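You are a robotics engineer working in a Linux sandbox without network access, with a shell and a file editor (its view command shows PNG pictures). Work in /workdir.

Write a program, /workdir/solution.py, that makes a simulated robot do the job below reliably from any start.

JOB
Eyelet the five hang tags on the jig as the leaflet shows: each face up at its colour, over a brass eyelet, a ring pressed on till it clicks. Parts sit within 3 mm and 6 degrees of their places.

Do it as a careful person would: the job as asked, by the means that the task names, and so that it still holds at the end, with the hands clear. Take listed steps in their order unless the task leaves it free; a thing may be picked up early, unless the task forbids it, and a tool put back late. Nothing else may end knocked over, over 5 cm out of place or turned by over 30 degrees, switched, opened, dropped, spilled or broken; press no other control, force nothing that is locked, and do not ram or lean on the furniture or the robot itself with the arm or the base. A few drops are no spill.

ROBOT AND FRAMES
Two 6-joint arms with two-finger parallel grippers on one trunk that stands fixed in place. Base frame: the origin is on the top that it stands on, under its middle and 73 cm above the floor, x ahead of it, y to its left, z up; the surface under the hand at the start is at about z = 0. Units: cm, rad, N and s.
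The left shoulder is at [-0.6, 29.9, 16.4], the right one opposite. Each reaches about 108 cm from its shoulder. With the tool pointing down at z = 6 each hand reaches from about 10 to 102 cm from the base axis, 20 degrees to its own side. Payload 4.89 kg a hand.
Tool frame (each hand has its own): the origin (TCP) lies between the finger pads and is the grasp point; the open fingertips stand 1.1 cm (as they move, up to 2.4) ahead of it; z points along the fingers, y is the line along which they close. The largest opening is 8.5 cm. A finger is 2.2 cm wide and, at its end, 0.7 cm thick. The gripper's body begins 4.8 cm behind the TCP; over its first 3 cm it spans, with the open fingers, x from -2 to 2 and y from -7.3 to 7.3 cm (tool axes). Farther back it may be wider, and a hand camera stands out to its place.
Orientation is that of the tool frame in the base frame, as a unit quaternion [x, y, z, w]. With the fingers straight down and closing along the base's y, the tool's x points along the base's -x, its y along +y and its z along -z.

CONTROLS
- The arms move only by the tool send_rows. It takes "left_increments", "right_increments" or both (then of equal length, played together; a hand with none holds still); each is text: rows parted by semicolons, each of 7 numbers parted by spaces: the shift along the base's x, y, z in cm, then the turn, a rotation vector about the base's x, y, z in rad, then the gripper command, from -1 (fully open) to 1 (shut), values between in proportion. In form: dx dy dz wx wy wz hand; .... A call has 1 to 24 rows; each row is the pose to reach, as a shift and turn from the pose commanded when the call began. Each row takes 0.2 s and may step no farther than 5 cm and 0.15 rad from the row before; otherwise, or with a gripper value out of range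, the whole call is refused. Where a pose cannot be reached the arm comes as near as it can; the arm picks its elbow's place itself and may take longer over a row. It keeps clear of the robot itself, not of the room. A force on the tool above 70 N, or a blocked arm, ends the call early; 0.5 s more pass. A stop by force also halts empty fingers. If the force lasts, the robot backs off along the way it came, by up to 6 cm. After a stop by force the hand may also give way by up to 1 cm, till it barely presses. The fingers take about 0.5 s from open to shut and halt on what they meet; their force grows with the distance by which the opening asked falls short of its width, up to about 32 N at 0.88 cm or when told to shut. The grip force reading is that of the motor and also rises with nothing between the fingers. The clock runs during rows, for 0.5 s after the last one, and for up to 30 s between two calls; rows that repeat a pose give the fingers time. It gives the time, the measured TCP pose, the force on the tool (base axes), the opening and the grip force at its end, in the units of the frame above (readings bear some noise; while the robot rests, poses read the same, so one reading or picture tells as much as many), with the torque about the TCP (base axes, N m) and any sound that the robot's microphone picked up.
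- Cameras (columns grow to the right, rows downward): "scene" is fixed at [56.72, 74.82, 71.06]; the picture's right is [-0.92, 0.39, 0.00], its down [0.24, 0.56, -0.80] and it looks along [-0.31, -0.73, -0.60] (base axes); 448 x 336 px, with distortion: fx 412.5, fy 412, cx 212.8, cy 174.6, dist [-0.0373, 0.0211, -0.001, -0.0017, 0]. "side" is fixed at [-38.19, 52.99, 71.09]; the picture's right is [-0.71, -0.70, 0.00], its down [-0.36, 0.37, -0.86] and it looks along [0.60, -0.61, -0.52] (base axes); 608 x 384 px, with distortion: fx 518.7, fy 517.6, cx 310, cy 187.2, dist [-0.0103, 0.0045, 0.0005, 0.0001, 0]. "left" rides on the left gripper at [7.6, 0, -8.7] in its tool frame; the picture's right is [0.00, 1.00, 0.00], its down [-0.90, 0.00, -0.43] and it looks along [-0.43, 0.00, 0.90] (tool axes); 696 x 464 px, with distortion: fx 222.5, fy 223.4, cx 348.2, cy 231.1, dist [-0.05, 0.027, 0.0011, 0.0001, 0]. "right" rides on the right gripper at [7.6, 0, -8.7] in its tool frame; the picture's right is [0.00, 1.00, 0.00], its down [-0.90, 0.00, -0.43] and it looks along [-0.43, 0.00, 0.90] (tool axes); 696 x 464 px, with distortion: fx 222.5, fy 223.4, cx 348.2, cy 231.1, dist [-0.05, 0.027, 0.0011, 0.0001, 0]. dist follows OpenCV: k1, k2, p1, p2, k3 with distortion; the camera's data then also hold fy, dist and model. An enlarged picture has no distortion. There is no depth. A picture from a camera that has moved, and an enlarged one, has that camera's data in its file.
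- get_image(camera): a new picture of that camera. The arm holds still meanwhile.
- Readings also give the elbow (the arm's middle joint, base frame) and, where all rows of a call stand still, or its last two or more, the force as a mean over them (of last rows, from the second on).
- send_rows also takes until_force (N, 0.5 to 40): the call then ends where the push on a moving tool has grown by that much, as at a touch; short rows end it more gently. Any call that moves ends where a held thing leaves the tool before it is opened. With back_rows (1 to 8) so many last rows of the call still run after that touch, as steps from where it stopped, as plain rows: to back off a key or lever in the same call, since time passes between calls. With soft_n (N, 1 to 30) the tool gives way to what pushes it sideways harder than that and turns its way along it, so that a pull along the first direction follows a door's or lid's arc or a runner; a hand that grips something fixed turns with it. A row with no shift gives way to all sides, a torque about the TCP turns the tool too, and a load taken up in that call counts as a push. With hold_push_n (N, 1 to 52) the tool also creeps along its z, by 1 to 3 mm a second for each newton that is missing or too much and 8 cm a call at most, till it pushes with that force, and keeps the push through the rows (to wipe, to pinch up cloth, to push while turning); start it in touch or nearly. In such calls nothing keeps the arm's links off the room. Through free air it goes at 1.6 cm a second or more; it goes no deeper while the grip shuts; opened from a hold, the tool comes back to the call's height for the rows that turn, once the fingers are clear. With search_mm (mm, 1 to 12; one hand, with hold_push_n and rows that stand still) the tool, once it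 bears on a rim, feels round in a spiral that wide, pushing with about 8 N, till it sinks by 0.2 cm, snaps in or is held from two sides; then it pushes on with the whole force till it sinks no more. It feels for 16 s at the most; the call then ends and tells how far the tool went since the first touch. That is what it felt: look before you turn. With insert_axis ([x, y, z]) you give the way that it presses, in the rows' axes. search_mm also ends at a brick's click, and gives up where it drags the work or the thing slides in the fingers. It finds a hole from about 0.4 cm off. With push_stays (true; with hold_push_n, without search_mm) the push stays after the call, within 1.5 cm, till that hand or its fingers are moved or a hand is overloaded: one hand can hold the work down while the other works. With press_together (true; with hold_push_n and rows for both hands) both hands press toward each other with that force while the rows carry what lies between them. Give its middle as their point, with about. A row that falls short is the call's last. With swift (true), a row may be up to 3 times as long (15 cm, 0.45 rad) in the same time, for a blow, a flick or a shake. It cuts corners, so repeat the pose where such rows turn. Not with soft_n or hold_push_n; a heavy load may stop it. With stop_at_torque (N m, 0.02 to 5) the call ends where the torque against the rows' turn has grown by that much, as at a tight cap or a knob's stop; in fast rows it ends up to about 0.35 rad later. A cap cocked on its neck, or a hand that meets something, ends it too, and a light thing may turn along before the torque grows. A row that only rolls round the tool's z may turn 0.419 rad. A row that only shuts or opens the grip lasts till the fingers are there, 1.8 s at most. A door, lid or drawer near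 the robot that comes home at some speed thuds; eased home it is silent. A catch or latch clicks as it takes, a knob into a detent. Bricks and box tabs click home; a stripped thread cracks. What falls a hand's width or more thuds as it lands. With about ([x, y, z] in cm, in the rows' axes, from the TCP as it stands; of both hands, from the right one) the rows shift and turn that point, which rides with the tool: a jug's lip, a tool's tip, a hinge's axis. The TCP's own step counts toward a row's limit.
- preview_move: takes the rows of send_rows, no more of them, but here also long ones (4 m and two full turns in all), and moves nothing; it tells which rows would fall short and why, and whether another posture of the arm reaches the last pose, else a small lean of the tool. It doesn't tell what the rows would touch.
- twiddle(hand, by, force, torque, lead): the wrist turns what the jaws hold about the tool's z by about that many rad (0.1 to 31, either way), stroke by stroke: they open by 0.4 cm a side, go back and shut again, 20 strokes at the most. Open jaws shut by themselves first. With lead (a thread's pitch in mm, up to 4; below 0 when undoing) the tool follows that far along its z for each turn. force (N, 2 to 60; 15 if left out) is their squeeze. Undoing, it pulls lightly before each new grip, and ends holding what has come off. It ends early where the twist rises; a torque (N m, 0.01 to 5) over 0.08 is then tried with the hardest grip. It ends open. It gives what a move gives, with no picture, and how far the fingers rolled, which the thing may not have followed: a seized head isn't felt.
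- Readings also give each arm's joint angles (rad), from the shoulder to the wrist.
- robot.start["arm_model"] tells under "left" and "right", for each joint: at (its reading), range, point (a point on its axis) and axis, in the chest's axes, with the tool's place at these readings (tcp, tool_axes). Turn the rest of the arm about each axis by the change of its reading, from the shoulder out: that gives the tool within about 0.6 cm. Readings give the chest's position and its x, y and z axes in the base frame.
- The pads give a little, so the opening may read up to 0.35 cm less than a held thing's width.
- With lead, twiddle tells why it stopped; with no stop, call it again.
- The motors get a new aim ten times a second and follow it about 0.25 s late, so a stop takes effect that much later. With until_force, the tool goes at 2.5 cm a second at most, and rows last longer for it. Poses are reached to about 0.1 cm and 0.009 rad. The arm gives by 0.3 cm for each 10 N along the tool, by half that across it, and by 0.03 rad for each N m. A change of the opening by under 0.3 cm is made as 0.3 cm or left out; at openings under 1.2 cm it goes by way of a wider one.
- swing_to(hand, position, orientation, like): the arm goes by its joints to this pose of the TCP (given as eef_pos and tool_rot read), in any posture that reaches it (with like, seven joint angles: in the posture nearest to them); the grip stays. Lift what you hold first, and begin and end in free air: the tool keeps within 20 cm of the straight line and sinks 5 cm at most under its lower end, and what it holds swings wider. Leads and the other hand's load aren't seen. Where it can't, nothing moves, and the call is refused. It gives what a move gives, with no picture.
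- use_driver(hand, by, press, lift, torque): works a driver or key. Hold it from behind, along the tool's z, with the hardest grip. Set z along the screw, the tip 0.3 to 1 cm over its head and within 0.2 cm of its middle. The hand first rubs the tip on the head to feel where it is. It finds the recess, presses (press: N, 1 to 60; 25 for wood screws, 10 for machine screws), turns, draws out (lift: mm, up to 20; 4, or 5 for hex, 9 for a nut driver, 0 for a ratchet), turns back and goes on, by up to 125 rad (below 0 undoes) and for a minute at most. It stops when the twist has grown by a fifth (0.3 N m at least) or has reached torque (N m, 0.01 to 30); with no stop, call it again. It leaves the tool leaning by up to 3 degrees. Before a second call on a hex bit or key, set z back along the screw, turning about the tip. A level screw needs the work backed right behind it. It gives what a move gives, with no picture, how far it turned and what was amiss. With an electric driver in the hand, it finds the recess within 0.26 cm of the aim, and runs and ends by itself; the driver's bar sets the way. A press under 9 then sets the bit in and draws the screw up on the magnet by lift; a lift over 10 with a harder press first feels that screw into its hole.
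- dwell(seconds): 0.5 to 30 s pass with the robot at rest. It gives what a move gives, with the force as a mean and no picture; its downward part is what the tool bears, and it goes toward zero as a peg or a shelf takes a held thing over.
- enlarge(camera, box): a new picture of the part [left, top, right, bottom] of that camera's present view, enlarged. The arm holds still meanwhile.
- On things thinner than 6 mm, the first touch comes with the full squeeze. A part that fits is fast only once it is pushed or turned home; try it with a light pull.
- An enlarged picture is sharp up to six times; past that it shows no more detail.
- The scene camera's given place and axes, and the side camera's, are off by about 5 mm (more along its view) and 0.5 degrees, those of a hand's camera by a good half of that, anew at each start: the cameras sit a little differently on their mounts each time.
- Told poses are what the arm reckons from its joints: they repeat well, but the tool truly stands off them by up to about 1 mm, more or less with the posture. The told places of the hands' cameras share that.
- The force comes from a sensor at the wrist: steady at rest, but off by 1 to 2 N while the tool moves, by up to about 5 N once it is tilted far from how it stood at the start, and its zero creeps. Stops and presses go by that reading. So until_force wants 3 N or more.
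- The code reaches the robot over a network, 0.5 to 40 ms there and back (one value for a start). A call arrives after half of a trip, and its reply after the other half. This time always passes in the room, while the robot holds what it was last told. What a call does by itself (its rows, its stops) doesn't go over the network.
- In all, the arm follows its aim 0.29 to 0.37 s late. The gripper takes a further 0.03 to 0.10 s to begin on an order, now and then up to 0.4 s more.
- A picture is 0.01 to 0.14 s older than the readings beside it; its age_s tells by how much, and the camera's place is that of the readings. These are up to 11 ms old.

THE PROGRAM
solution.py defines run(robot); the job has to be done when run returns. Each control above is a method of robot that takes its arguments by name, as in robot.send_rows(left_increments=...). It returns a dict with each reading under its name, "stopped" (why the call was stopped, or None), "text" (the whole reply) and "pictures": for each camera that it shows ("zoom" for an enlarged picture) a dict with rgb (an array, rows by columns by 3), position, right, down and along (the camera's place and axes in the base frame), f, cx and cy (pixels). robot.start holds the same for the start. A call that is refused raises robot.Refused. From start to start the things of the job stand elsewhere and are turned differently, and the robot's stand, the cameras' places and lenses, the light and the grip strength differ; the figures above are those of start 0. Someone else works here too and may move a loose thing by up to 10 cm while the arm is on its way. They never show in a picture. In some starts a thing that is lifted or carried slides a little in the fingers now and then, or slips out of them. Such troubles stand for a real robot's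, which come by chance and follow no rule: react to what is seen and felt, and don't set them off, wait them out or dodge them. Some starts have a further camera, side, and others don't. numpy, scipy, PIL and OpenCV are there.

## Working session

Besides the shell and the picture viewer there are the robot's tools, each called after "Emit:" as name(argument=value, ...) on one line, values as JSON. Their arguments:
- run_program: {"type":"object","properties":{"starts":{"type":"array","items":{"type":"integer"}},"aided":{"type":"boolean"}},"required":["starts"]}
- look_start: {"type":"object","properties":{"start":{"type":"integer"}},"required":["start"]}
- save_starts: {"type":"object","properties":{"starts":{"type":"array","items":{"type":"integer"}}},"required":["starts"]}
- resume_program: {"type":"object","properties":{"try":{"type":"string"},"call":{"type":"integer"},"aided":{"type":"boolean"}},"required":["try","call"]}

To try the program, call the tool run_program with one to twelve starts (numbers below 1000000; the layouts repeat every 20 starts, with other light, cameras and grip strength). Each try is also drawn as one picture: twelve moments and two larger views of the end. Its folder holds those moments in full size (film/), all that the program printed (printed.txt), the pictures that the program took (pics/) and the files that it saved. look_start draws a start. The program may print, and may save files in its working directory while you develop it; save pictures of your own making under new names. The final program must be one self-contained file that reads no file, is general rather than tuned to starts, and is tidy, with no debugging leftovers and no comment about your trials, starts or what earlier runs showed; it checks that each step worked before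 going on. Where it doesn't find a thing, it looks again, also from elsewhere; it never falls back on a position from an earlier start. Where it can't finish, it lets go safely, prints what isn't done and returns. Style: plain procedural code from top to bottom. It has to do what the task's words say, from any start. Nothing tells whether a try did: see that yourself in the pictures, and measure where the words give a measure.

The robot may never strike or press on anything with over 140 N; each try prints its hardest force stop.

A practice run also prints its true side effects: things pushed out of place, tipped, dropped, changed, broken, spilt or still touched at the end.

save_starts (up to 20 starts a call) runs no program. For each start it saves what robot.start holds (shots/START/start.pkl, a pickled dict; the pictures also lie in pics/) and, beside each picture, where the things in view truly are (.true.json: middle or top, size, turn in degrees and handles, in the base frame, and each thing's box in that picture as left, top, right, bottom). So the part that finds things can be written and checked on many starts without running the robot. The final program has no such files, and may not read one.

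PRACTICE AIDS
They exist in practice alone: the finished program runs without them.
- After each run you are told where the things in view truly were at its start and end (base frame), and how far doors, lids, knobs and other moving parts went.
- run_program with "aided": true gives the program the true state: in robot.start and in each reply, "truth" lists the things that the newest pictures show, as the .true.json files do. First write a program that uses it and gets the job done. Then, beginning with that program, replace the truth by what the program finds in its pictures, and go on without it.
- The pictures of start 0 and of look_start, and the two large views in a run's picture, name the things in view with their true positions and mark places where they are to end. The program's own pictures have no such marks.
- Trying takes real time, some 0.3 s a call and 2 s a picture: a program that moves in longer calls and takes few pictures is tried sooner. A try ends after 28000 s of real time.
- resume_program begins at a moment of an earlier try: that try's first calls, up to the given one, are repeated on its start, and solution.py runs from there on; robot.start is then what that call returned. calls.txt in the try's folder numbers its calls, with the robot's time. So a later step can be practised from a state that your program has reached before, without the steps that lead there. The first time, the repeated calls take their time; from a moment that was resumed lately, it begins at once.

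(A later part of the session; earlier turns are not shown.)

```bash
cd /workdir; cat dev/src/00_head.py dev/src/10_geometry.py dev/src/20_shapes.py
```

```text
"""Eyelets five hang tags on the jig: eyelets onto the pins, tags over them, rings pressed on.

Units are cm, rad and N. Everything is found with the two hand cameras, by fitting shapes to edges.
"""
import cv2
import numpy as np
from numpy.linalg import inv
from scipy.optimize import linear_sum_assignment
from scipy.spatial.transform import Rotation

UP = np.array([0.0, 0.0, 1.0])

# Sizes of the parts.
FLANGE_R, FLANGE_H = 1.08, 0.2
BARREL_R, SHOULDER_H, LIP_R, BORE_R, EYELET_H = 0.595, 1.09, 0.51, 0.41, 1.2
RING_R, RING_BORE_R, RING_H = 1.08, 0.645, 0.9
TAG_W, TAG_H, TAG_NOSE, TAG_TAIL, TAG_CUT, HOLE_R = 4.2, 0.2, 1.5, 8.3, 0.9, 0.655
MAT_H, STAND_H, STAND_BARS, BAR_HALF = 0.6, 0.9, (-1.65, -7.0), (0.4, 1.4)
LEAFLET_HALF, LEAFLET_H, LEAFLET_SLOPE = 21.0, 27.0, 0.42

# Sizes of the jig, from the middle of its plate's top.
PLATE_HALF, PLATE_H = (16.5, 6.4), 1.6
STATIONS, STATION_X = range(5), 6.4 * np.arange(-2, 3)
ANVIL_Y, ANVIL_R, ANVIL_H, PIN_R, PIN_TIP_R, PIN_TOP = 3.75, 1.29, 0.8, 0.37, 0.2, 1.7
REST_Y, REST_HALF, REST_H, EAR_X = -3.65, (2.7, 0.59), 0.98, 2.45
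PATCH_AT, PATCH_HALF = (-1.2, -5.55), (1.0, 0.73)

# The robot.
HANDS = ("left", "right")
SIDE = {"left": 1, "right": -1}
FULL_OPENING, PAD_HALF = 8.5, 1.1
WRIST_BACK, WRIST_SIDE = 24.2, 13.3  # the wrist's middle: behind the TCP, and beside the arm's plane
WRIST_REACH, ROLL_LIMIT = (24.6, 91.0), 2.98
GIVE, PRESS_LIMIT = 0.03, 54.0  # cm that the arm gives for each N; the hardest press
EDGE_ERROR = 2.0  # px; generous, as neighbouring edge points err together

# The parts in the leaflet's order: the width gripped, the fingertips' height over the part's foot and how much
# higher they may stay, where along it they grip, and how far over the anvil its seat and its peg's top lie.
PARTS = {
    "eyelet": dict(width=2 * BARREL_R, tips=0.42, spare=0.35, grip_x=0.0, seat=0.0, peg=PIN_TOP - ANVIL_H),
    "tag": dict(width=TAG_W, tips=-0.45, spare=0.7, grip_x=-1.0, seat=FLANGE_H, peg=EYELET_H),
    "ring": dict(width=2 * RING_R, tips=0.32, spare=0.35, grip_x=0.0, seat=FLANGE_H + TAG_H, peg=EYELET_H),
}
HOVER, TRAVEL_Z = 5.0, 9.5
PITCHES = (0.0, 0.15, -0.15, 0.3, -0.3, 0.45, -0.45, 0.6, -0.6)

# Round parts: how they may come to rest (lean, directions tried, handicap), the height of their widest place,
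# and circles on them that show their colour.
LEANS = {"eyelet": ((0, 1, 0), (0.45, 8, 0.02), (2.07, 24, 0.06), (1.1, 16, 0.08), (np.pi, 1, 0.1)),
         "ring": ((0, 1, 0), (0.45, 8, 0.02), (np.pi / 2, 24, 0.08), (1.0, 16, 0.08))}
WAIST = {"eyelet": FLANGE_H / 2, "ring": RING_H / 2}
FILLINGS = {"eyelet": ((0.85, FLANGE_H + 0.01), (BARREL_R + 0.01, 0.7), (0.75, -0.01)),
            "ring": ((0.86, RING_H + 0.01), (RING_R + 0.01, 0.45))}
JIG_SPREAD = (1.0, 1.0, 1.0, 0.02, 0.02, 0.1)

# Places (x, y, yaw) from which the hands look over the table.
OUTLOOKS = [(36, 28, 0.0), (34, -27, 0.0), (22, -20, -1.4), (30, -52, -1.2), (22, 20, 1.4), (30, 52, 1.2),
            (34, -3, 0.0), (22, -3, 2.0), (48, -40, 0.0), (48, 40, 0.0), (22, -66, -2.4), (22, 66, 2.4)]


# ---------------------------------------------------------------- poses (4 x 4 matrices)

def frame(position=(0, 0, 0), turn=(0, 0, 0)):
    pose = np.eye(4)
    pose[:3, :3] = Rotation.from_rotvec(turn).as_matrix()
    pose[:3, 3] = position
    return pose


def carry(pose, points):
    return np.asarray(points, float) @ pose[:3, :3].T + pose[:3, 3]


def shifted(pose, shift):
    return frame(shift) @ pose


def nudged(pose, step):
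    """The pose shifted by step[:3] and turned about its own origin by step[3:6], in base axes."""
    return frame(pose[:3, 3] + step[:3], step[3:6]) @ frame(-pose[:3, 3]) @ pose


def change(old, new):
    """The step with which nudged() takes old to new."""
    turn = Rotation.from_matrix(new[:3, :3] @ old[:3, :3].T).as_rotvec()
    return np.r_[new[:3, 3] - old[:3, 3], turn]


def stepped(pose, step):
    """The pose shifted by step[:3] and turned by step[3:6], in its own axes."""
    return pose @ frame(step[:3], step[3:6])


def spun(angle):
    return frame(turn=(0, 0, angle))


def direction(angle):
    return np.array([np.cos(angle), np.sin(angle), 0.0])


def bearing(vector):
    return np.arctan2(vector[1], vector[0])


def around(count):
    return np.arange(count) * 2 * np.pi / count


def wrapped(angle):
    return (angle + np.pi) % (2 * np.pi) - np.pi


def tilt(pose):
    return np.arccos(np.clip(pose[2, 2], -1, 1))


def lean_to(axis):
    """The shortest turn that takes the upward direction to axis."""
    across = np.cross(UP, axis)
    return across * np.arctan2(np.linalg.norm(across), axis[2]) / (np.linalg.norm(across) + 1e-12)


def turned_like(pose, model):
    """A round thing's pose, spun about its axis to face as the model does."""
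    return pose @ spun(bearing(pose[:3, :3].T @ model[:3, 0]))


def apart(a, b):
    """Level distance between two poses."""
    return np.hypot(*(a[:2, 3] - b[:2, 3]))


def tool_pose(position, yaw, pitch=0.0):
    """Fingers down and the camera behind them as seen along yaw; pitch leans the wrist forward."""
    return frame(position, (0, 0, yaw)) @ frame(turn=(0, np.pi + pitch, 0))


def tool_yaw(tool):
    return bearing(tool[:3, 1]) - np.pi / 2


# ---------------------------------------------------------------- shapes of the things
# A shape holds points on its rims (place, outward normal, which way the adjoining flat face looks,
# whether the rim shows even where it is no outline), its round walls, and solids that hide things.

def round_rim(radius, z, face, crease=False, hole=False, at=(0, 0), count=36):
    angle = around(count)
    out = np.c_[np.cos(angle), np.sin(angle), 0 * angle]
    return np.c_[out * radius + (*at, z), -out if hole else out, np.tile((face, crease), (count, 1))]


def straight_rim(corners, z, face, crease=False, spacing=0.4, inset=0.2):
    """Rim of a polygon whose corners run anticlockwise."""
    rows = []
    for a, b in zip(np.array(corners, float), np.roll(corners, -1, axis=0)):
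        length = np.linalg.norm(b - a)
        along = (b - a) / length
        for s in np.linspace(inset, length - inset, max(2, int(length / spacing))):
            rows.append([*(a + s * along), z, along[1], -along[0], 0, face, crease])
    return np.array(rows)


def rectangle(x, y, half_x, half_y):
    return [(x - half_x, y - half_y), (x + half_x, y - half_y), (x + half_x, y + half_y), (x - half_x, y + half_y)]


def block(low, high, bore=-1.0):
    return np.eye(4), np.array(low, float), np.array(high, float), bore, np.inf


def tube(bore, radius, z0, z1, at=(0, 0)):
    return frame((*at, 0)), np.array([-radius, -radius, z0]), np.array([radius, radius, z1]), bore, radius


def solids_at(solids, pose):
    return [(pose @ solid[0], *solid[1:]) for solid in solids]


def eyelet_shape():
    """Origin under the flange, z up the barrel."""
    rims = [round_rim(FLANGE_R, 0, -1, count=48), round_rim(FLANGE_R, FLANGE_H, 1, count=48),
            round_rim(BARREL_R, FLANGE_H, -1, count=24), round_rim(BARREL_R, SHOULDER_H, 1, True, count=24),
            round_rim(LIP_R, EYELET_H, 1, True, count=24), round_rim(BORE_R, EYELET_H, 1, True, True),
            round_rim(BORE_R, 0, -1, True, True, count=24)]
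    solids = [tube(BORE_R, FLANGE_R, 0, FLANGE_H), tube(BORE_R, BARREL_R, 0, SHOULDER_H),
              tube(BORE_R, LIP_R, 0, EYELET_H)]
    return dict(rims=np.vstack(rims), walls=[(BARREL_R, FLANGE_H, SHOULDER_H)], solids=solids, size=1.3, level=0.6)


def ring_shape():
    """Origin in the middle of the lower face."""
    rims = [round_rim(RING_R, 0, -1, True, count=48), round_rim(RING_R, RING_H, 1, True, count=48),
            round_rim(RING_BORE_R, 0, -1, True, True), round_rim(RING_BORE_R, RING_H, 1, True, True)]
    return dict(rims=np.vstack(rims), walls=[(RING_R, 0, RING_H)], solids=[tube(RING_BORE_R, RING_R, 0, RING_H)],
                size=1.3, level=0.45)


def tag_shape():
    """Origin under the hole, x toward the pointed end."""
    half = TAG_W / 2
    outline = [(-TAG_TAIL, -half), (TAG_NOSE - TAG_CUT, -half), (TAG_NOSE, TAG_CUT - half),
               (TAG_NOSE, half - TAG_CUT), (TAG_NOSE - TAG_CUT, half), (-TAG_TAIL, half)]
    rims = [straight_rim(outline, z, face, spacing=0.25, inset=0.35) for z, face in ((0, -1), (TAG_H, 1))]
    rims += [round_rim(HOLE_R, z, face, hole=True) for z, face in ((0, -1), (TAG_H, 1))]
    solids = [block((-TAG_TAIL, -half, 0), (TAG_NOSE - TAG_CUT, half, TAG_H), HOLE_R),
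              block((0, TAG_CUT - half, 0), (TAG_NOSE, half - TAG_CUT, TAG_H), HOLE_R)]
    return dict(rims=np.vstack(rims), walls=[], solids=solids, size=8.7, level=TAG_H)


def anvil_shape():
    """Origin in the middle of its top."""
    pin = PIN_TOP - ANVIL_H
    rims = [round_rim(ANVIL_R, -ANVIL_H, -1, count=60), round_rim(ANVIL_R, 0, 1, True, count=60),
            round_rim(PIN_TIP_R, pin, 1, True, count=16)]
    solids = [tube(-1, ANVIL_R, -ANVIL_H, 0), tube(-1, PIN_R, 0, pin - 0.3), tube(-1, PIN_TIP_R, 0, pin)]
    return dict(rims=np.vstack(rims), walls=[(ANVIL_R, -ANVIL_H, 0)], solids=solids, size=1.5, level=0.0)


def leaflet_shape():
    """Origin in the middle of its foot, x pointing behind it. Only the foot's edge and corners are drawn."""
    rims = straight_rim(rectangle(30, 0, 30, LEAFLET_HALF), 0, 1, True, spacing=0.5)
    return dict(rims=rims[rims[:, 0] < 2], walls=[], solids=[], size=LEAFLET_HALF, level=0.0)


SHAPES = {"eyelet": eyelet_shape(), "ring": ring_shape(), "tag": tag_shape(), "anvil": anvil_shape(),
          "leaflet": leaflet_shape()}
TAG_HOLE = dict(SHAPES["tag"], rims=np.vstack([round_rim(HOLE_R, z, face, hole=True) for z, face in ((0, -1), (TAG_H, 1))]))


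def seat(station, kind):
    """Where a part belongs, in the jig's frame."""
    height = ANVIL_H + (PARTS[kind]["seat"] if kind in PARTS else 0)
    return frame((STATION_X[station], ANVIL_Y, height), (0, 0, np.pi / 2))


def jig_shape(laid, outline=True):
    """The jig with the (station, kind) pairs laid on it; the plate's bevelled outline is no exact edge.

    Origin in the middle of the plate's top, x along the row, y from the rests toward the anvils.
    """
    rims = [straight_rim(rectangle(0, 0, *np.subtract(PLATE_HALF, 0.08)), 0, 1, spacing=0.8, inset=0.6)] * outline
    solids = [block((-PLATE_HALF[0], -PLATE_HALF[1], -PLATE_H), (*PLATE_HALF, -0.03))]
    for x in STATION_X:
        rest = rectangle(x, REST_Y, *REST_HALF)
        rims += [round_rim(ANVIL_R, z, face, at=(x, ANVIL_Y), count=24) for z, face in ((0, -1), (ANVIL_H, 1))]
        rims += [straight_rim(rest, 0, -1, inset=0.3), straight_rim(rest, REST_H, 1, inset=0.3),
                 straight_rim(rectangle(x + PATCH_AT[0], PATCH_AT[1], *PATCH_HALF), 0, 1, True, inset=0.3)]
        solids += [tube(-1, ANVIL_R, 0, ANVIL_H, (x, ANVIL_Y)), tube(-1, PIN_R, 0, PIN_TOP, (x, ANVIL_Y)),
                   block((*rest[0], 0), (*rest[2], REST_H))]
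        for ear in (x - EAR_X, x + EAR_X):
            solids.append(block((ear - 0.3, rest[0][1] - 0.1, 0.6), (ear + 0.3, rest[2][1] + 0.1, PIN_TOP)))
    for station, kind in laid:
        pose, own = seat(station, kind), SHAPES[kind]["rims"][::3]
        rims.append(np.c_[carry(pose, own[:, :3]), own[:, 3:6] @ pose[:3, :3].T, own[:, 6:]])
        solids += solids_at(SHAPES[kind]["solids"], pose)
    return dict(rims=np.vstack(rims), walls=[], solids=solids, size=18.0, level=0.3)


def finger_tip(opening):
    """How far the fingertips stand ahead of the TCP: each finger swings on a link."""
    return np.sqrt(5.75 ** 2 - (opening / 2 - 0.55) ** 2) - 3.3


def gripper_solids(opening, margin=0.0):
    """Pads, finger backs and body in the tool frame."""
    tip, gap = finger_tip(opening), opening / 2
    parts = [((-2.0, -7.3, -8.0), (2.0, 7.3, -4.8))]
    for low, high in (((-1.1, gap, tip - 3.8), (1.1, gap + 0.75, tip)),
                      ((-0.75, gap + 0.7, tip - 3.8), (0.75, gap + 1.4, tip - 0.55)),
                      ((-1.9, min(gap, 1.0), -8.0), (1.9, 7.3, tip - 4.4)),
                      ((-1.4, gap, tip - 5.0), (1.4, gap + 2.2, tip - 3.2))):
        parts += [(low, high), ((low[0], -high[1], low[2]), (high[0], -low[1], high[2]))]
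    return [block(np.array(low) - margin, np.array(high) + margin) for low, high in parts]


def hidden(points, eye, solids):
    """Which points a solid hides from the eye."""
    covered = np.zeros(len(points), bool)
    for pose, low, high, bore, radius in solids:
        start = (points - pose[:3, 3]) @ pose[:3, :3]
        ray = (eye - points) @ pose[:3, :3] + 1e-9
        a, b = (low + 0.01 - start) / ray, (high - 0.01 - start) / ray
        first, last = np.maximum(np.minimum(a, b).max(1), 0), np.minimum(np.maximum(a, b).min(1), 1)
        hit = first < last
        if hit.any() and (bore > 0 or np.isfinite(radius)):
            start, ray = start[:, :2], ray[:, :2]
            nearest = np.clip(-(start * ray).sum(1) / (ray * ray).sum(1), first, last)
            near, enter, leave = (np.linalg.norm(start + t[:, None] * ray, axis=1) for t in (nearest, first, last))
            hit &= (near < radius - 0.01) & (np.maximum(enter, leave) > bore + 0.01)
        covered |= hit
    return covered


def shown_edges(shape, pose, eye, blockers=()):
    """Points and tangents, in the shape's frame, of the edges that the eye sees."""
    own_eye = carry(inv(pose), eye)
    rims = shape["rims"]
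    sight = own_eye - rims[:, :3]
    side, flat = (sight * rims[:, 3:6]).sum(1) > 0, sight[:, 2] * rims[:, 6] > 0
    rims = rims[(side ^ flat) | (side & flat & (rims[:, 7] > 0))]
    points, tangents = [rims[:, :3]], [np.cross(UP, rims[:, 3:6])]
    away = np.hypot(*own_eye[:2])
    for radius, z0, z1 in shape["walls"]:
        if away > 3 * radius:
            heights = np.linspace(z0 + 0.12, z1 - 0.12, 2 + int(5 * away / np.linalg.norm(own_eye)))
            for turn in np.array([-1, 1]) * np.arccos(radius / away):
                points.append(radius * direction(bearing(own_eye) + turn) + heights[:, None] * UP)
                tangents.append(np.tile(UP, (len(heights), 1)))
    points, tangents = np.vstack(points), np.vstack(tangents)
    seen = ~hidden(points, own_eye, shape["solids"]) & ~hidden(carry(pose, points), eye, blockers)
    return points[seen], tangents[seen]
```

```bash
cd /workdir; cat dev/src/30_vision.py dev/src/40_motion.py
```

```text
# ---------------------------------------------------------------- fitting shapes to pictures

def camera_pose(picture):
    pose = frame(picture["position"])
    pose[:3, :3] = Rotation.from_matrix(np.c_[picture["right"], picture["down"], picture["along"]]).as_matrix()
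    return pose


def lens_of(picture):
    dist = picture.get("dist")
    return (picture["f"], picture.get("fy") or picture["f"], picture["cx"] - 0.5, picture["cy"] - 0.5,
            np.zeros(5) if dist is None else np.array(dist, float))


def to_pixels(camera, lens, points):
    """Pixels of points in the base frame; what lies far outside the view is sent off the picture."""
    fx, fy, cx, cy, (k1, k2, p1, p2, k3) = lens
    local = (points - camera[:3, 3]) @ camera[:3, :3]
    depth = np.maximum(local[..., 2], 0.01)
    x, y = np.clip(local[..., 0] / depth, -3, 3), np.clip(local[..., 1] / depth, -3, 3)
    r2 = x * x + y * y
    bend = 1 + r2 * (k1 + r2 * (k2 + r2 * k3))
    return np.stack([fx * (x * bend + 2 * p1 * x * y + p2 * (r2 + 2 * x * x)) + cx,
                     fy * (y * bend + 2 * p2 * x * y + p1 * (r2 + 2 * y * y)) + cy], -1)


def make_view(picture, mount, mount_error, opening):
    """A hand camera's picture with the camera's corrected pose and the gripper that blocks its sight."""
    told = camera_pose(picture)
    tool = told @ inv(mount)
    image = cv2.GaussianBlur(np.asarray(picture["rgb"], np.float32), (0, 0), 0.9)
    return dict(image=image, lens=lens_of(picture), told=told, camera=told @ mount_error, tool=tool,
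                opening=opening, gripper=solids_at(gripper_solids(opening), tool))


def sample(image, pixels):
    pixels = pixels.astype(np.float32)
    return cv2.remap(image, pixels[..., 0], pixels[..., 1], cv2.INTER_CUBIC, borderMode=cv2.BORDER_REPLICATE)


def in_picture(view, pixels, margin=3):
    height, width = view["image"].shape[:2]
    return ((pixels > margin) & (pixels < (width - 1 - margin, height - 1 - margin))).all(-1)


def colour_at(view, points, blockers=()):
    """Median colour of the points that can be seen, or None."""
    pixels = to_pixels(view["camera"], view["lens"], points)
    seen = in_picture(view, pixels) & ~hidden(points, view["camera"][:3, 3], view["gripper"] + list(blockers))
    return np.median(sample(view["image"], pixels[None, seen])[0], axis=0) if seen.mean() > 0.3 else None


def plan_view(view, centre, half, scale):
    """The picture laid out on the level plane through centre: image, its points, and where it is valid."""
    steps = np.arange(-half, half + 1) / scale
    points = centre + np.stack([*np.meshgrid(steps, steps), np.zeros((len(steps),) * 2)], -1)
    pixels = to_pixels(view["camera"], view["lens"], points)
    shrink = view["lens"][0] / np.linalg.norm(view["camera"][:3, 3] - centre) / scale
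    image = cv2.GaussianBlur(view["image"], (0, 0), 0.4 * shrink) if shrink > 1.5 else view["image"]
    coarse = points[::3, ::3]
    free = ~hidden(coarse.reshape(-1, 3), view["camera"][:3, 3], view["gripper"]).reshape(coarse.shape[:2])
    free = free.repeat(3, 0).repeat(3, 1)[:len(steps), :len(steps)]
    return sample(image, pixels), points, in_picture(view, pixels) & free


def edge_maps(image, valid):
    """For eight directions, how plainly (0 to 1) an edge runs across that direction at each pixel."""
    tone = cv2.GaussianBlur(np.sqrt(np.maximum(image, 0) + 8), (0, 0), 0.8)
    gx, gy = cv2.Sobel(tone, cv2.CV_32F, 1, 0) / 8, cv2.Sobel(tone, cv2.CV_32F, 0, 1) / 8
    xx, xy, yy = (gx * gx).sum(2), (gx * gy).sum(2), (gy * gy).sum(2)
    floor = 0.02 + 4 * np.median((xx + yy)[valid]) if valid.any() else 1.0
    maps = []
    for angle in np.arange(8) * np.pi / 8:
        c, s = np.cos(angle), np.sin(angle)
        across = xx * c * c + 2 * xy * c * s + yy * s * s
        maps.append(np.where(valid, across / (across + 3 * (xx + yy - across) + floor), 0.2).astype(np.float32))
    return maps


def search(view, shape, guesses, reach, scale, blockers=(), count=1):
    """Slides each guess over its level by up to reach. Gives the best (score, pose) pairs, well apart."""
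    eye = view["camera"][:3, 3]
    centre = carry(guesses[0], (0, 0, shape["level"]))
    slide = int(np.ceil(reach * scale))
    half = slide + int((1.15 * shape["size"] + 1.0) * scale)
    image, _, valid = plan_view(view, centre, half, scale)
    maps = edge_maps(image, valid)
    best = np.zeros((2 * slide + 1,) * 2, np.float32)
    which = np.zeros(best.shape, int)
    for index, guess in enumerate(guesses):
        points, tangents = shown_edges(shape, guess, eye, blockers)
        if len(points) < 12:
            continue
        ends = carry(guess, np.stack([points, points + 0.01 * tangents]))
        cast = (eye + (ends - eye) * (centre[2] - eye[2]) / (ends[..., 2:] - eye[2]) - centre)[..., :2] * scale
        run = cast[1] - cast[0]
        turns = np.round(np.arctan2(run[:, 0], -run[:, 1]) * 8 / np.pi).astype(int) % 8
        cells = np.clip(np.round(cast[0]).astype(int) + half - slide, 0, 2 * (half - slide))
        total = np.zeros_like(best)
        for (column, row), turn in zip(cells, turns):
            total += maps[turn][row:row + len(best), column:column + len(best)]
        total /= len(cells) + 8
        which[total > best] = index
        best = np.maximum(best, total)
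    found = []
    for _ in range(count):
        row, column = np.unravel_index(best.argmax(), best.shape)
        shift = np.array([column - slide, row - slide, 0]) / scale
        found.append((float(best[row, column]), shifted(guesses[which[row, column]], shift)))
        cv2.circle(best, (int(column), int(row)), int(1.5 * scale), 0, -1)
    return found


def match_edges(view, points, tangents, reach):
    """Finds the nearest clear edge across each point. Gives its pixel, its normal and a weight."""
    pixels = to_pixels(view["camera"], view["lens"], points)
    run = to_pixels(view["camera"], view["lens"], points + 0.01 * tangents) - pixels
    run /= np.linalg.norm(run, axis=1, keepdims=True) + 1e-12
    normals = run[:, ::-1] * (1, -1)
    offsets = np.arange(-reach - 1, reach + 1.01, 0.5)
    across = pixels[:, None] + offsets[:, None] * normals[:, None]
    profile = sum(sample(view["image"], across + along * run[:, None]) for along in (-1.5, 0, 1.5)) / 3
    slope = np.linalg.norm(profile[:, 2:] - profile[:, :-2], axis=2)
    before, here, after = slope[:, :-2], slope[:, 1:-1], slope[:, 2:]
    offsets = offsets[2:-2]
    contrast = here / np.sqrt(np.maximum(profile[:, 2:-2].mean(2), 0) + 20)
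    merit = np.sqrt(contrast) * np.exp(-0.7 * (offsets / reach) ** 2) * ((here >= before) & (here >= after))
    pick = np.arange(len(points)), merit.argmax(1)
    a, b, c = before[pick], here[pick], after[pick]
    offset = offsets[pick[1]] + 0.5 * np.clip((a - c) / (2 * (a - 2 * b + c) - 1e-6), -0.5, 0.5)
    weights = (merit[pick] > 0) * contrast[pick] ** 2 / (contrast[pick] ** 2 + 0.3 ** 2)
    return pixels + offset[:, None] * normals, normals, weights * in_picture(view, pixels, reach + 2)


def solve(misfit, weights, start, spread, tolerance):
    """Robust least squares on the edges' misfit; each unknown is held toward 0 by its spread."""
    unknowns = start.copy()
    for _ in range(3):
        errors = misfit(unknowns)
        slopes = np.stack([(misfit(unknowns + step) - errors) / 1e-4 for step in 1e-4 * np.eye(len(spread))], 1)
        trust = weights / (1 + (errors / tolerance) ** 2) / EDGE_ERROR ** 2
        normal = slopes.T @ (slopes * trust[:, None]) + np.diag(spread ** -2.0)
        unknowns = unknowns - np.linalg.solve(normal, slopes.T @ (trust * errors) + unknowns / spread ** 2)
    return unknowns


def edge_pairs(view, shape, pose, reach, blockers=()):
    """The shape's points that the view shows, each with the picture's edge nearest to it."""
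    points, tangents = shown_edges(shape, pose, view["camera"][:3, 3], view["gripper"] + list(blockers))
    inside = in_picture(view, to_pixels(view["camera"], view["lens"], carry(pose, points)), reach + 2)
    if inside.sum() < 20:
        return None
    points, tangents = points[inside], tangents[inside]
    return (points, *match_edges(view, carry(pose, points), tangents @ pose[:3, :3].T, reach))


def misfit_of(pairs, camera, lens, pose):
    points, pixels, normals, _ = pairs
    return ((to_pixels(camera, lens, carry(pose, points)) - pixels) * normals).sum(1)


def fit(view, shape, pose, spread, reach, blockers=(), expected=None):
    """Draws a shape onto the edges within reach (cm) of it.

    spread says how far it may stray from the expected pose, in that pose's axes.
    Gives the share of its edges that the picture confirms, and the pose.
    """
    expected = pose if expected is None else expected
    step = change(np.eye(4), inv(expected) @ pose)
    widest = max(3.0, reach * view["lens"][0] / np.linalg.norm(pose[:3, 3] - view["camera"][:3, 3]))
    for span in np.r_[np.geomspace(widest, 2, 2 + int(2.5 * np.log(widest / 2))), 2]:
        pairs = edge_pairs(view, shape, pose, span, blockers)
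        if pairs is None:
            return 0.0, pose
        step = solve(lambda trial: misfit_of(pairs, view["camera"], view["lens"], stepped(expected, trial)),
                     pairs[3], step, np.array(spread, float), 0.2 + 0.25 * span)
        pose = stepped(expected, step)
    errors = misfit_of(pairs, view["camera"], view["lens"], pose)
    return float(np.mean(pairs[3] * np.exp(-(errors / 1.5) ** 2))), pose


# ---------------------------------------------------------------- the robot: readings, pictures, moves

def read_tool(reading, hand):
    return frame(reading[hand + "_eef_pos"], Rotation.from_quat(reading[hand + "_tool_rot"]).as_rotvec())


def tool_now(job, hand):
    return read_tool(job["reading"], hand)


def opening_now(job, hand):
    return job["reading"][hand + "_width"]


def new_job(robot):
    job = dict(robot=robot, reading=robot.start, jig=None, leaflet=None, loose=[], homes=[], failed=[],
               laid=set(), pressed=set(), clicks=0)
    for hand in HANDS:
        picture, tool = robot.start["pictures"][hand], read_tool(robot.start, hand)
        foot = np.add(robot.start["arm_model"][hand]["point"][0], robot.start["chest position"]) * (1, 1, 0)
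        job[hand] = dict(mount=inv(tool) @ camera_pose(picture), mount_error=np.eye(4), lens=lens_of(picture),
                         picture_size=np.array(np.shape(picture["rgb"])[1::-1]), foot=foot, aim=tool,
                         opening=FULL_OPENING, held=None, parked=False, patches=None)
    return job


def camera_at(job, hand, tool):
    return tool @ job[hand]["mount"] @ job[hand]["mount_error"]


def look(job, hand, kind=None, pose=None, margin=0.0):
    """A picture from a hand's camera; with kind and pose, enlarged to that thing and a margin round it."""
    arm = job[hand]
    if kind is None:
        picture = job["robot"].get_image(camera=hand)["pictures"][hand]
    else:
        camera, size = camera_at(job, hand, tool_now(job, hand)), arm["picture_size"]
        pixels = to_pixels(camera, arm["lens"], carry(pose, SHAPES[kind]["rims"][:, :3]))
        border = margin * arm["lens"][0] / max(5.0, (pose[:3, 3] - camera[:3, 3]) @ camera[:3, 2])
        half = size / 2 * np.clip(((np.ptp(pixels, axis=0) + 2 * border) / size).max(), 1 / 6, 0.95)
        middle = np.clip((pixels.min(0) + pixels.max(0)) / 2, half, size - half)
        box = [int(round(value)) for value in (*(middle - half), *(middle + half))]
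        picture = job["robot"].enlarge(camera=hand, box=box)["pictures"]["zoom"]
    return make_view(picture, arm["mount"], arm["mount_error"], opening_now(job, hand))


def rows_for(job, hand, poses):
    arm = job[hand]
    grip = np.clip(1 - 2 * arm["opening"] / FULL_OPENING, -1, 1)
    rows, turn = [], np.zeros(3)
    for pose in poses:
        step = change(arm["aim"], pose)
        # Past half a turn, a rotation vector has to grow on instead of flipping over.
        axis = step[3:] / (np.linalg.norm(step[3:]) + 1e-12)
        turn = step[3:] + 2 * np.pi * axis * np.round((turn - step[3:]) @ axis / (2 * np.pi))
        rows.append(" ".join("%.4f" % value for value in (*step[:3], *turn, grip)))
    return {hand + "_increments": ";".join(rows)}


def play(job, hand, poses, pressing=False, **options):
    """One call through the poses. Gives the reason why it did not run out, or None."""
    arm = job[hand]
    try:
        reply = job["reading"] = job["robot"].send_rows(**rows_for(job, hand, poses), **options)
    except job["robot"].Refused as refusal:
        return str(refusal)
    trouble = reply["stopped"] or next((name for name in reply if "out of reach" in name), None)
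    job["clicks"] += any(sound in str(reply.get("heard")) for sound in ("snap", "click"))
    # Rows count from the commanded pose, which the readings follow only to within a joint's step.
    error = change(poses[-1], tool_now(job, hand))
    if trouble or not pressing:
        steady = not trouble and np.linalg.norm(error[:3]) < 0.2
        arm["aim"] = nudged(poses[-1], error * (0.35 if steady else 1.0))
    else:
        arm["aim"] = poses[-1]
    arm["parked"] = False
    return trouble


def steps_through(start, waypoints, stride):
    poses = []
    for goal in waypoints:
        step = change(start, goal)
        count = max(1, int(np.ceil(max(np.linalg.norm(step[:3]) / stride, np.linalg.norm(step[3:]) / 0.14))))
        poses += [nudged(start, step * (index + 1) / count) for index in range(count)]
        start = goal
    return poses


def move(job, hand, waypoints, stride=3.5, **options):
    """Straight moves through the waypoints. Gives the reason why the hand did not arrive, or None."""
    poses = steps_through(job[hand]["aim"], waypoints, stride) + [waypoints[-1]]
    while poses:
        count = len(poses) if len(poses) <= 21 else 18
        trouble = play(job, hand, poses[:count], **options)
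        if trouble:
            return trouble
        poses = poses[count:]
    return None


def set_opening(job, hand, opening):
    job[hand]["opening"] = opening
    play(job, hand, [job[hand]["aim"]] * 3)
    return opening_now(job, hand)


def rise(job, hand, height):
    return move(job, hand, [shifted(job[hand]["aim"], height * UP)], stride=1.5)


def lower(job, hand, goal, axis, slow, force=4.0):
    """Comes down along axis to goal, the last slow cm gently, and stops at a touch. Gives how far it is short."""
    above = shifted(goal, slow * axis)
    if (tool_now(job, hand)[:3, 3] - above[:3, 3]) @ axis < 0.1 or not move(job, hand, [above], 1.0, until_force=6.0):
        move(job, hand, [goal], stride=0.15, until_force=force)
    return (tool_now(job, hand)[:3, 3] - goal[:3, 3]) @ axis
```

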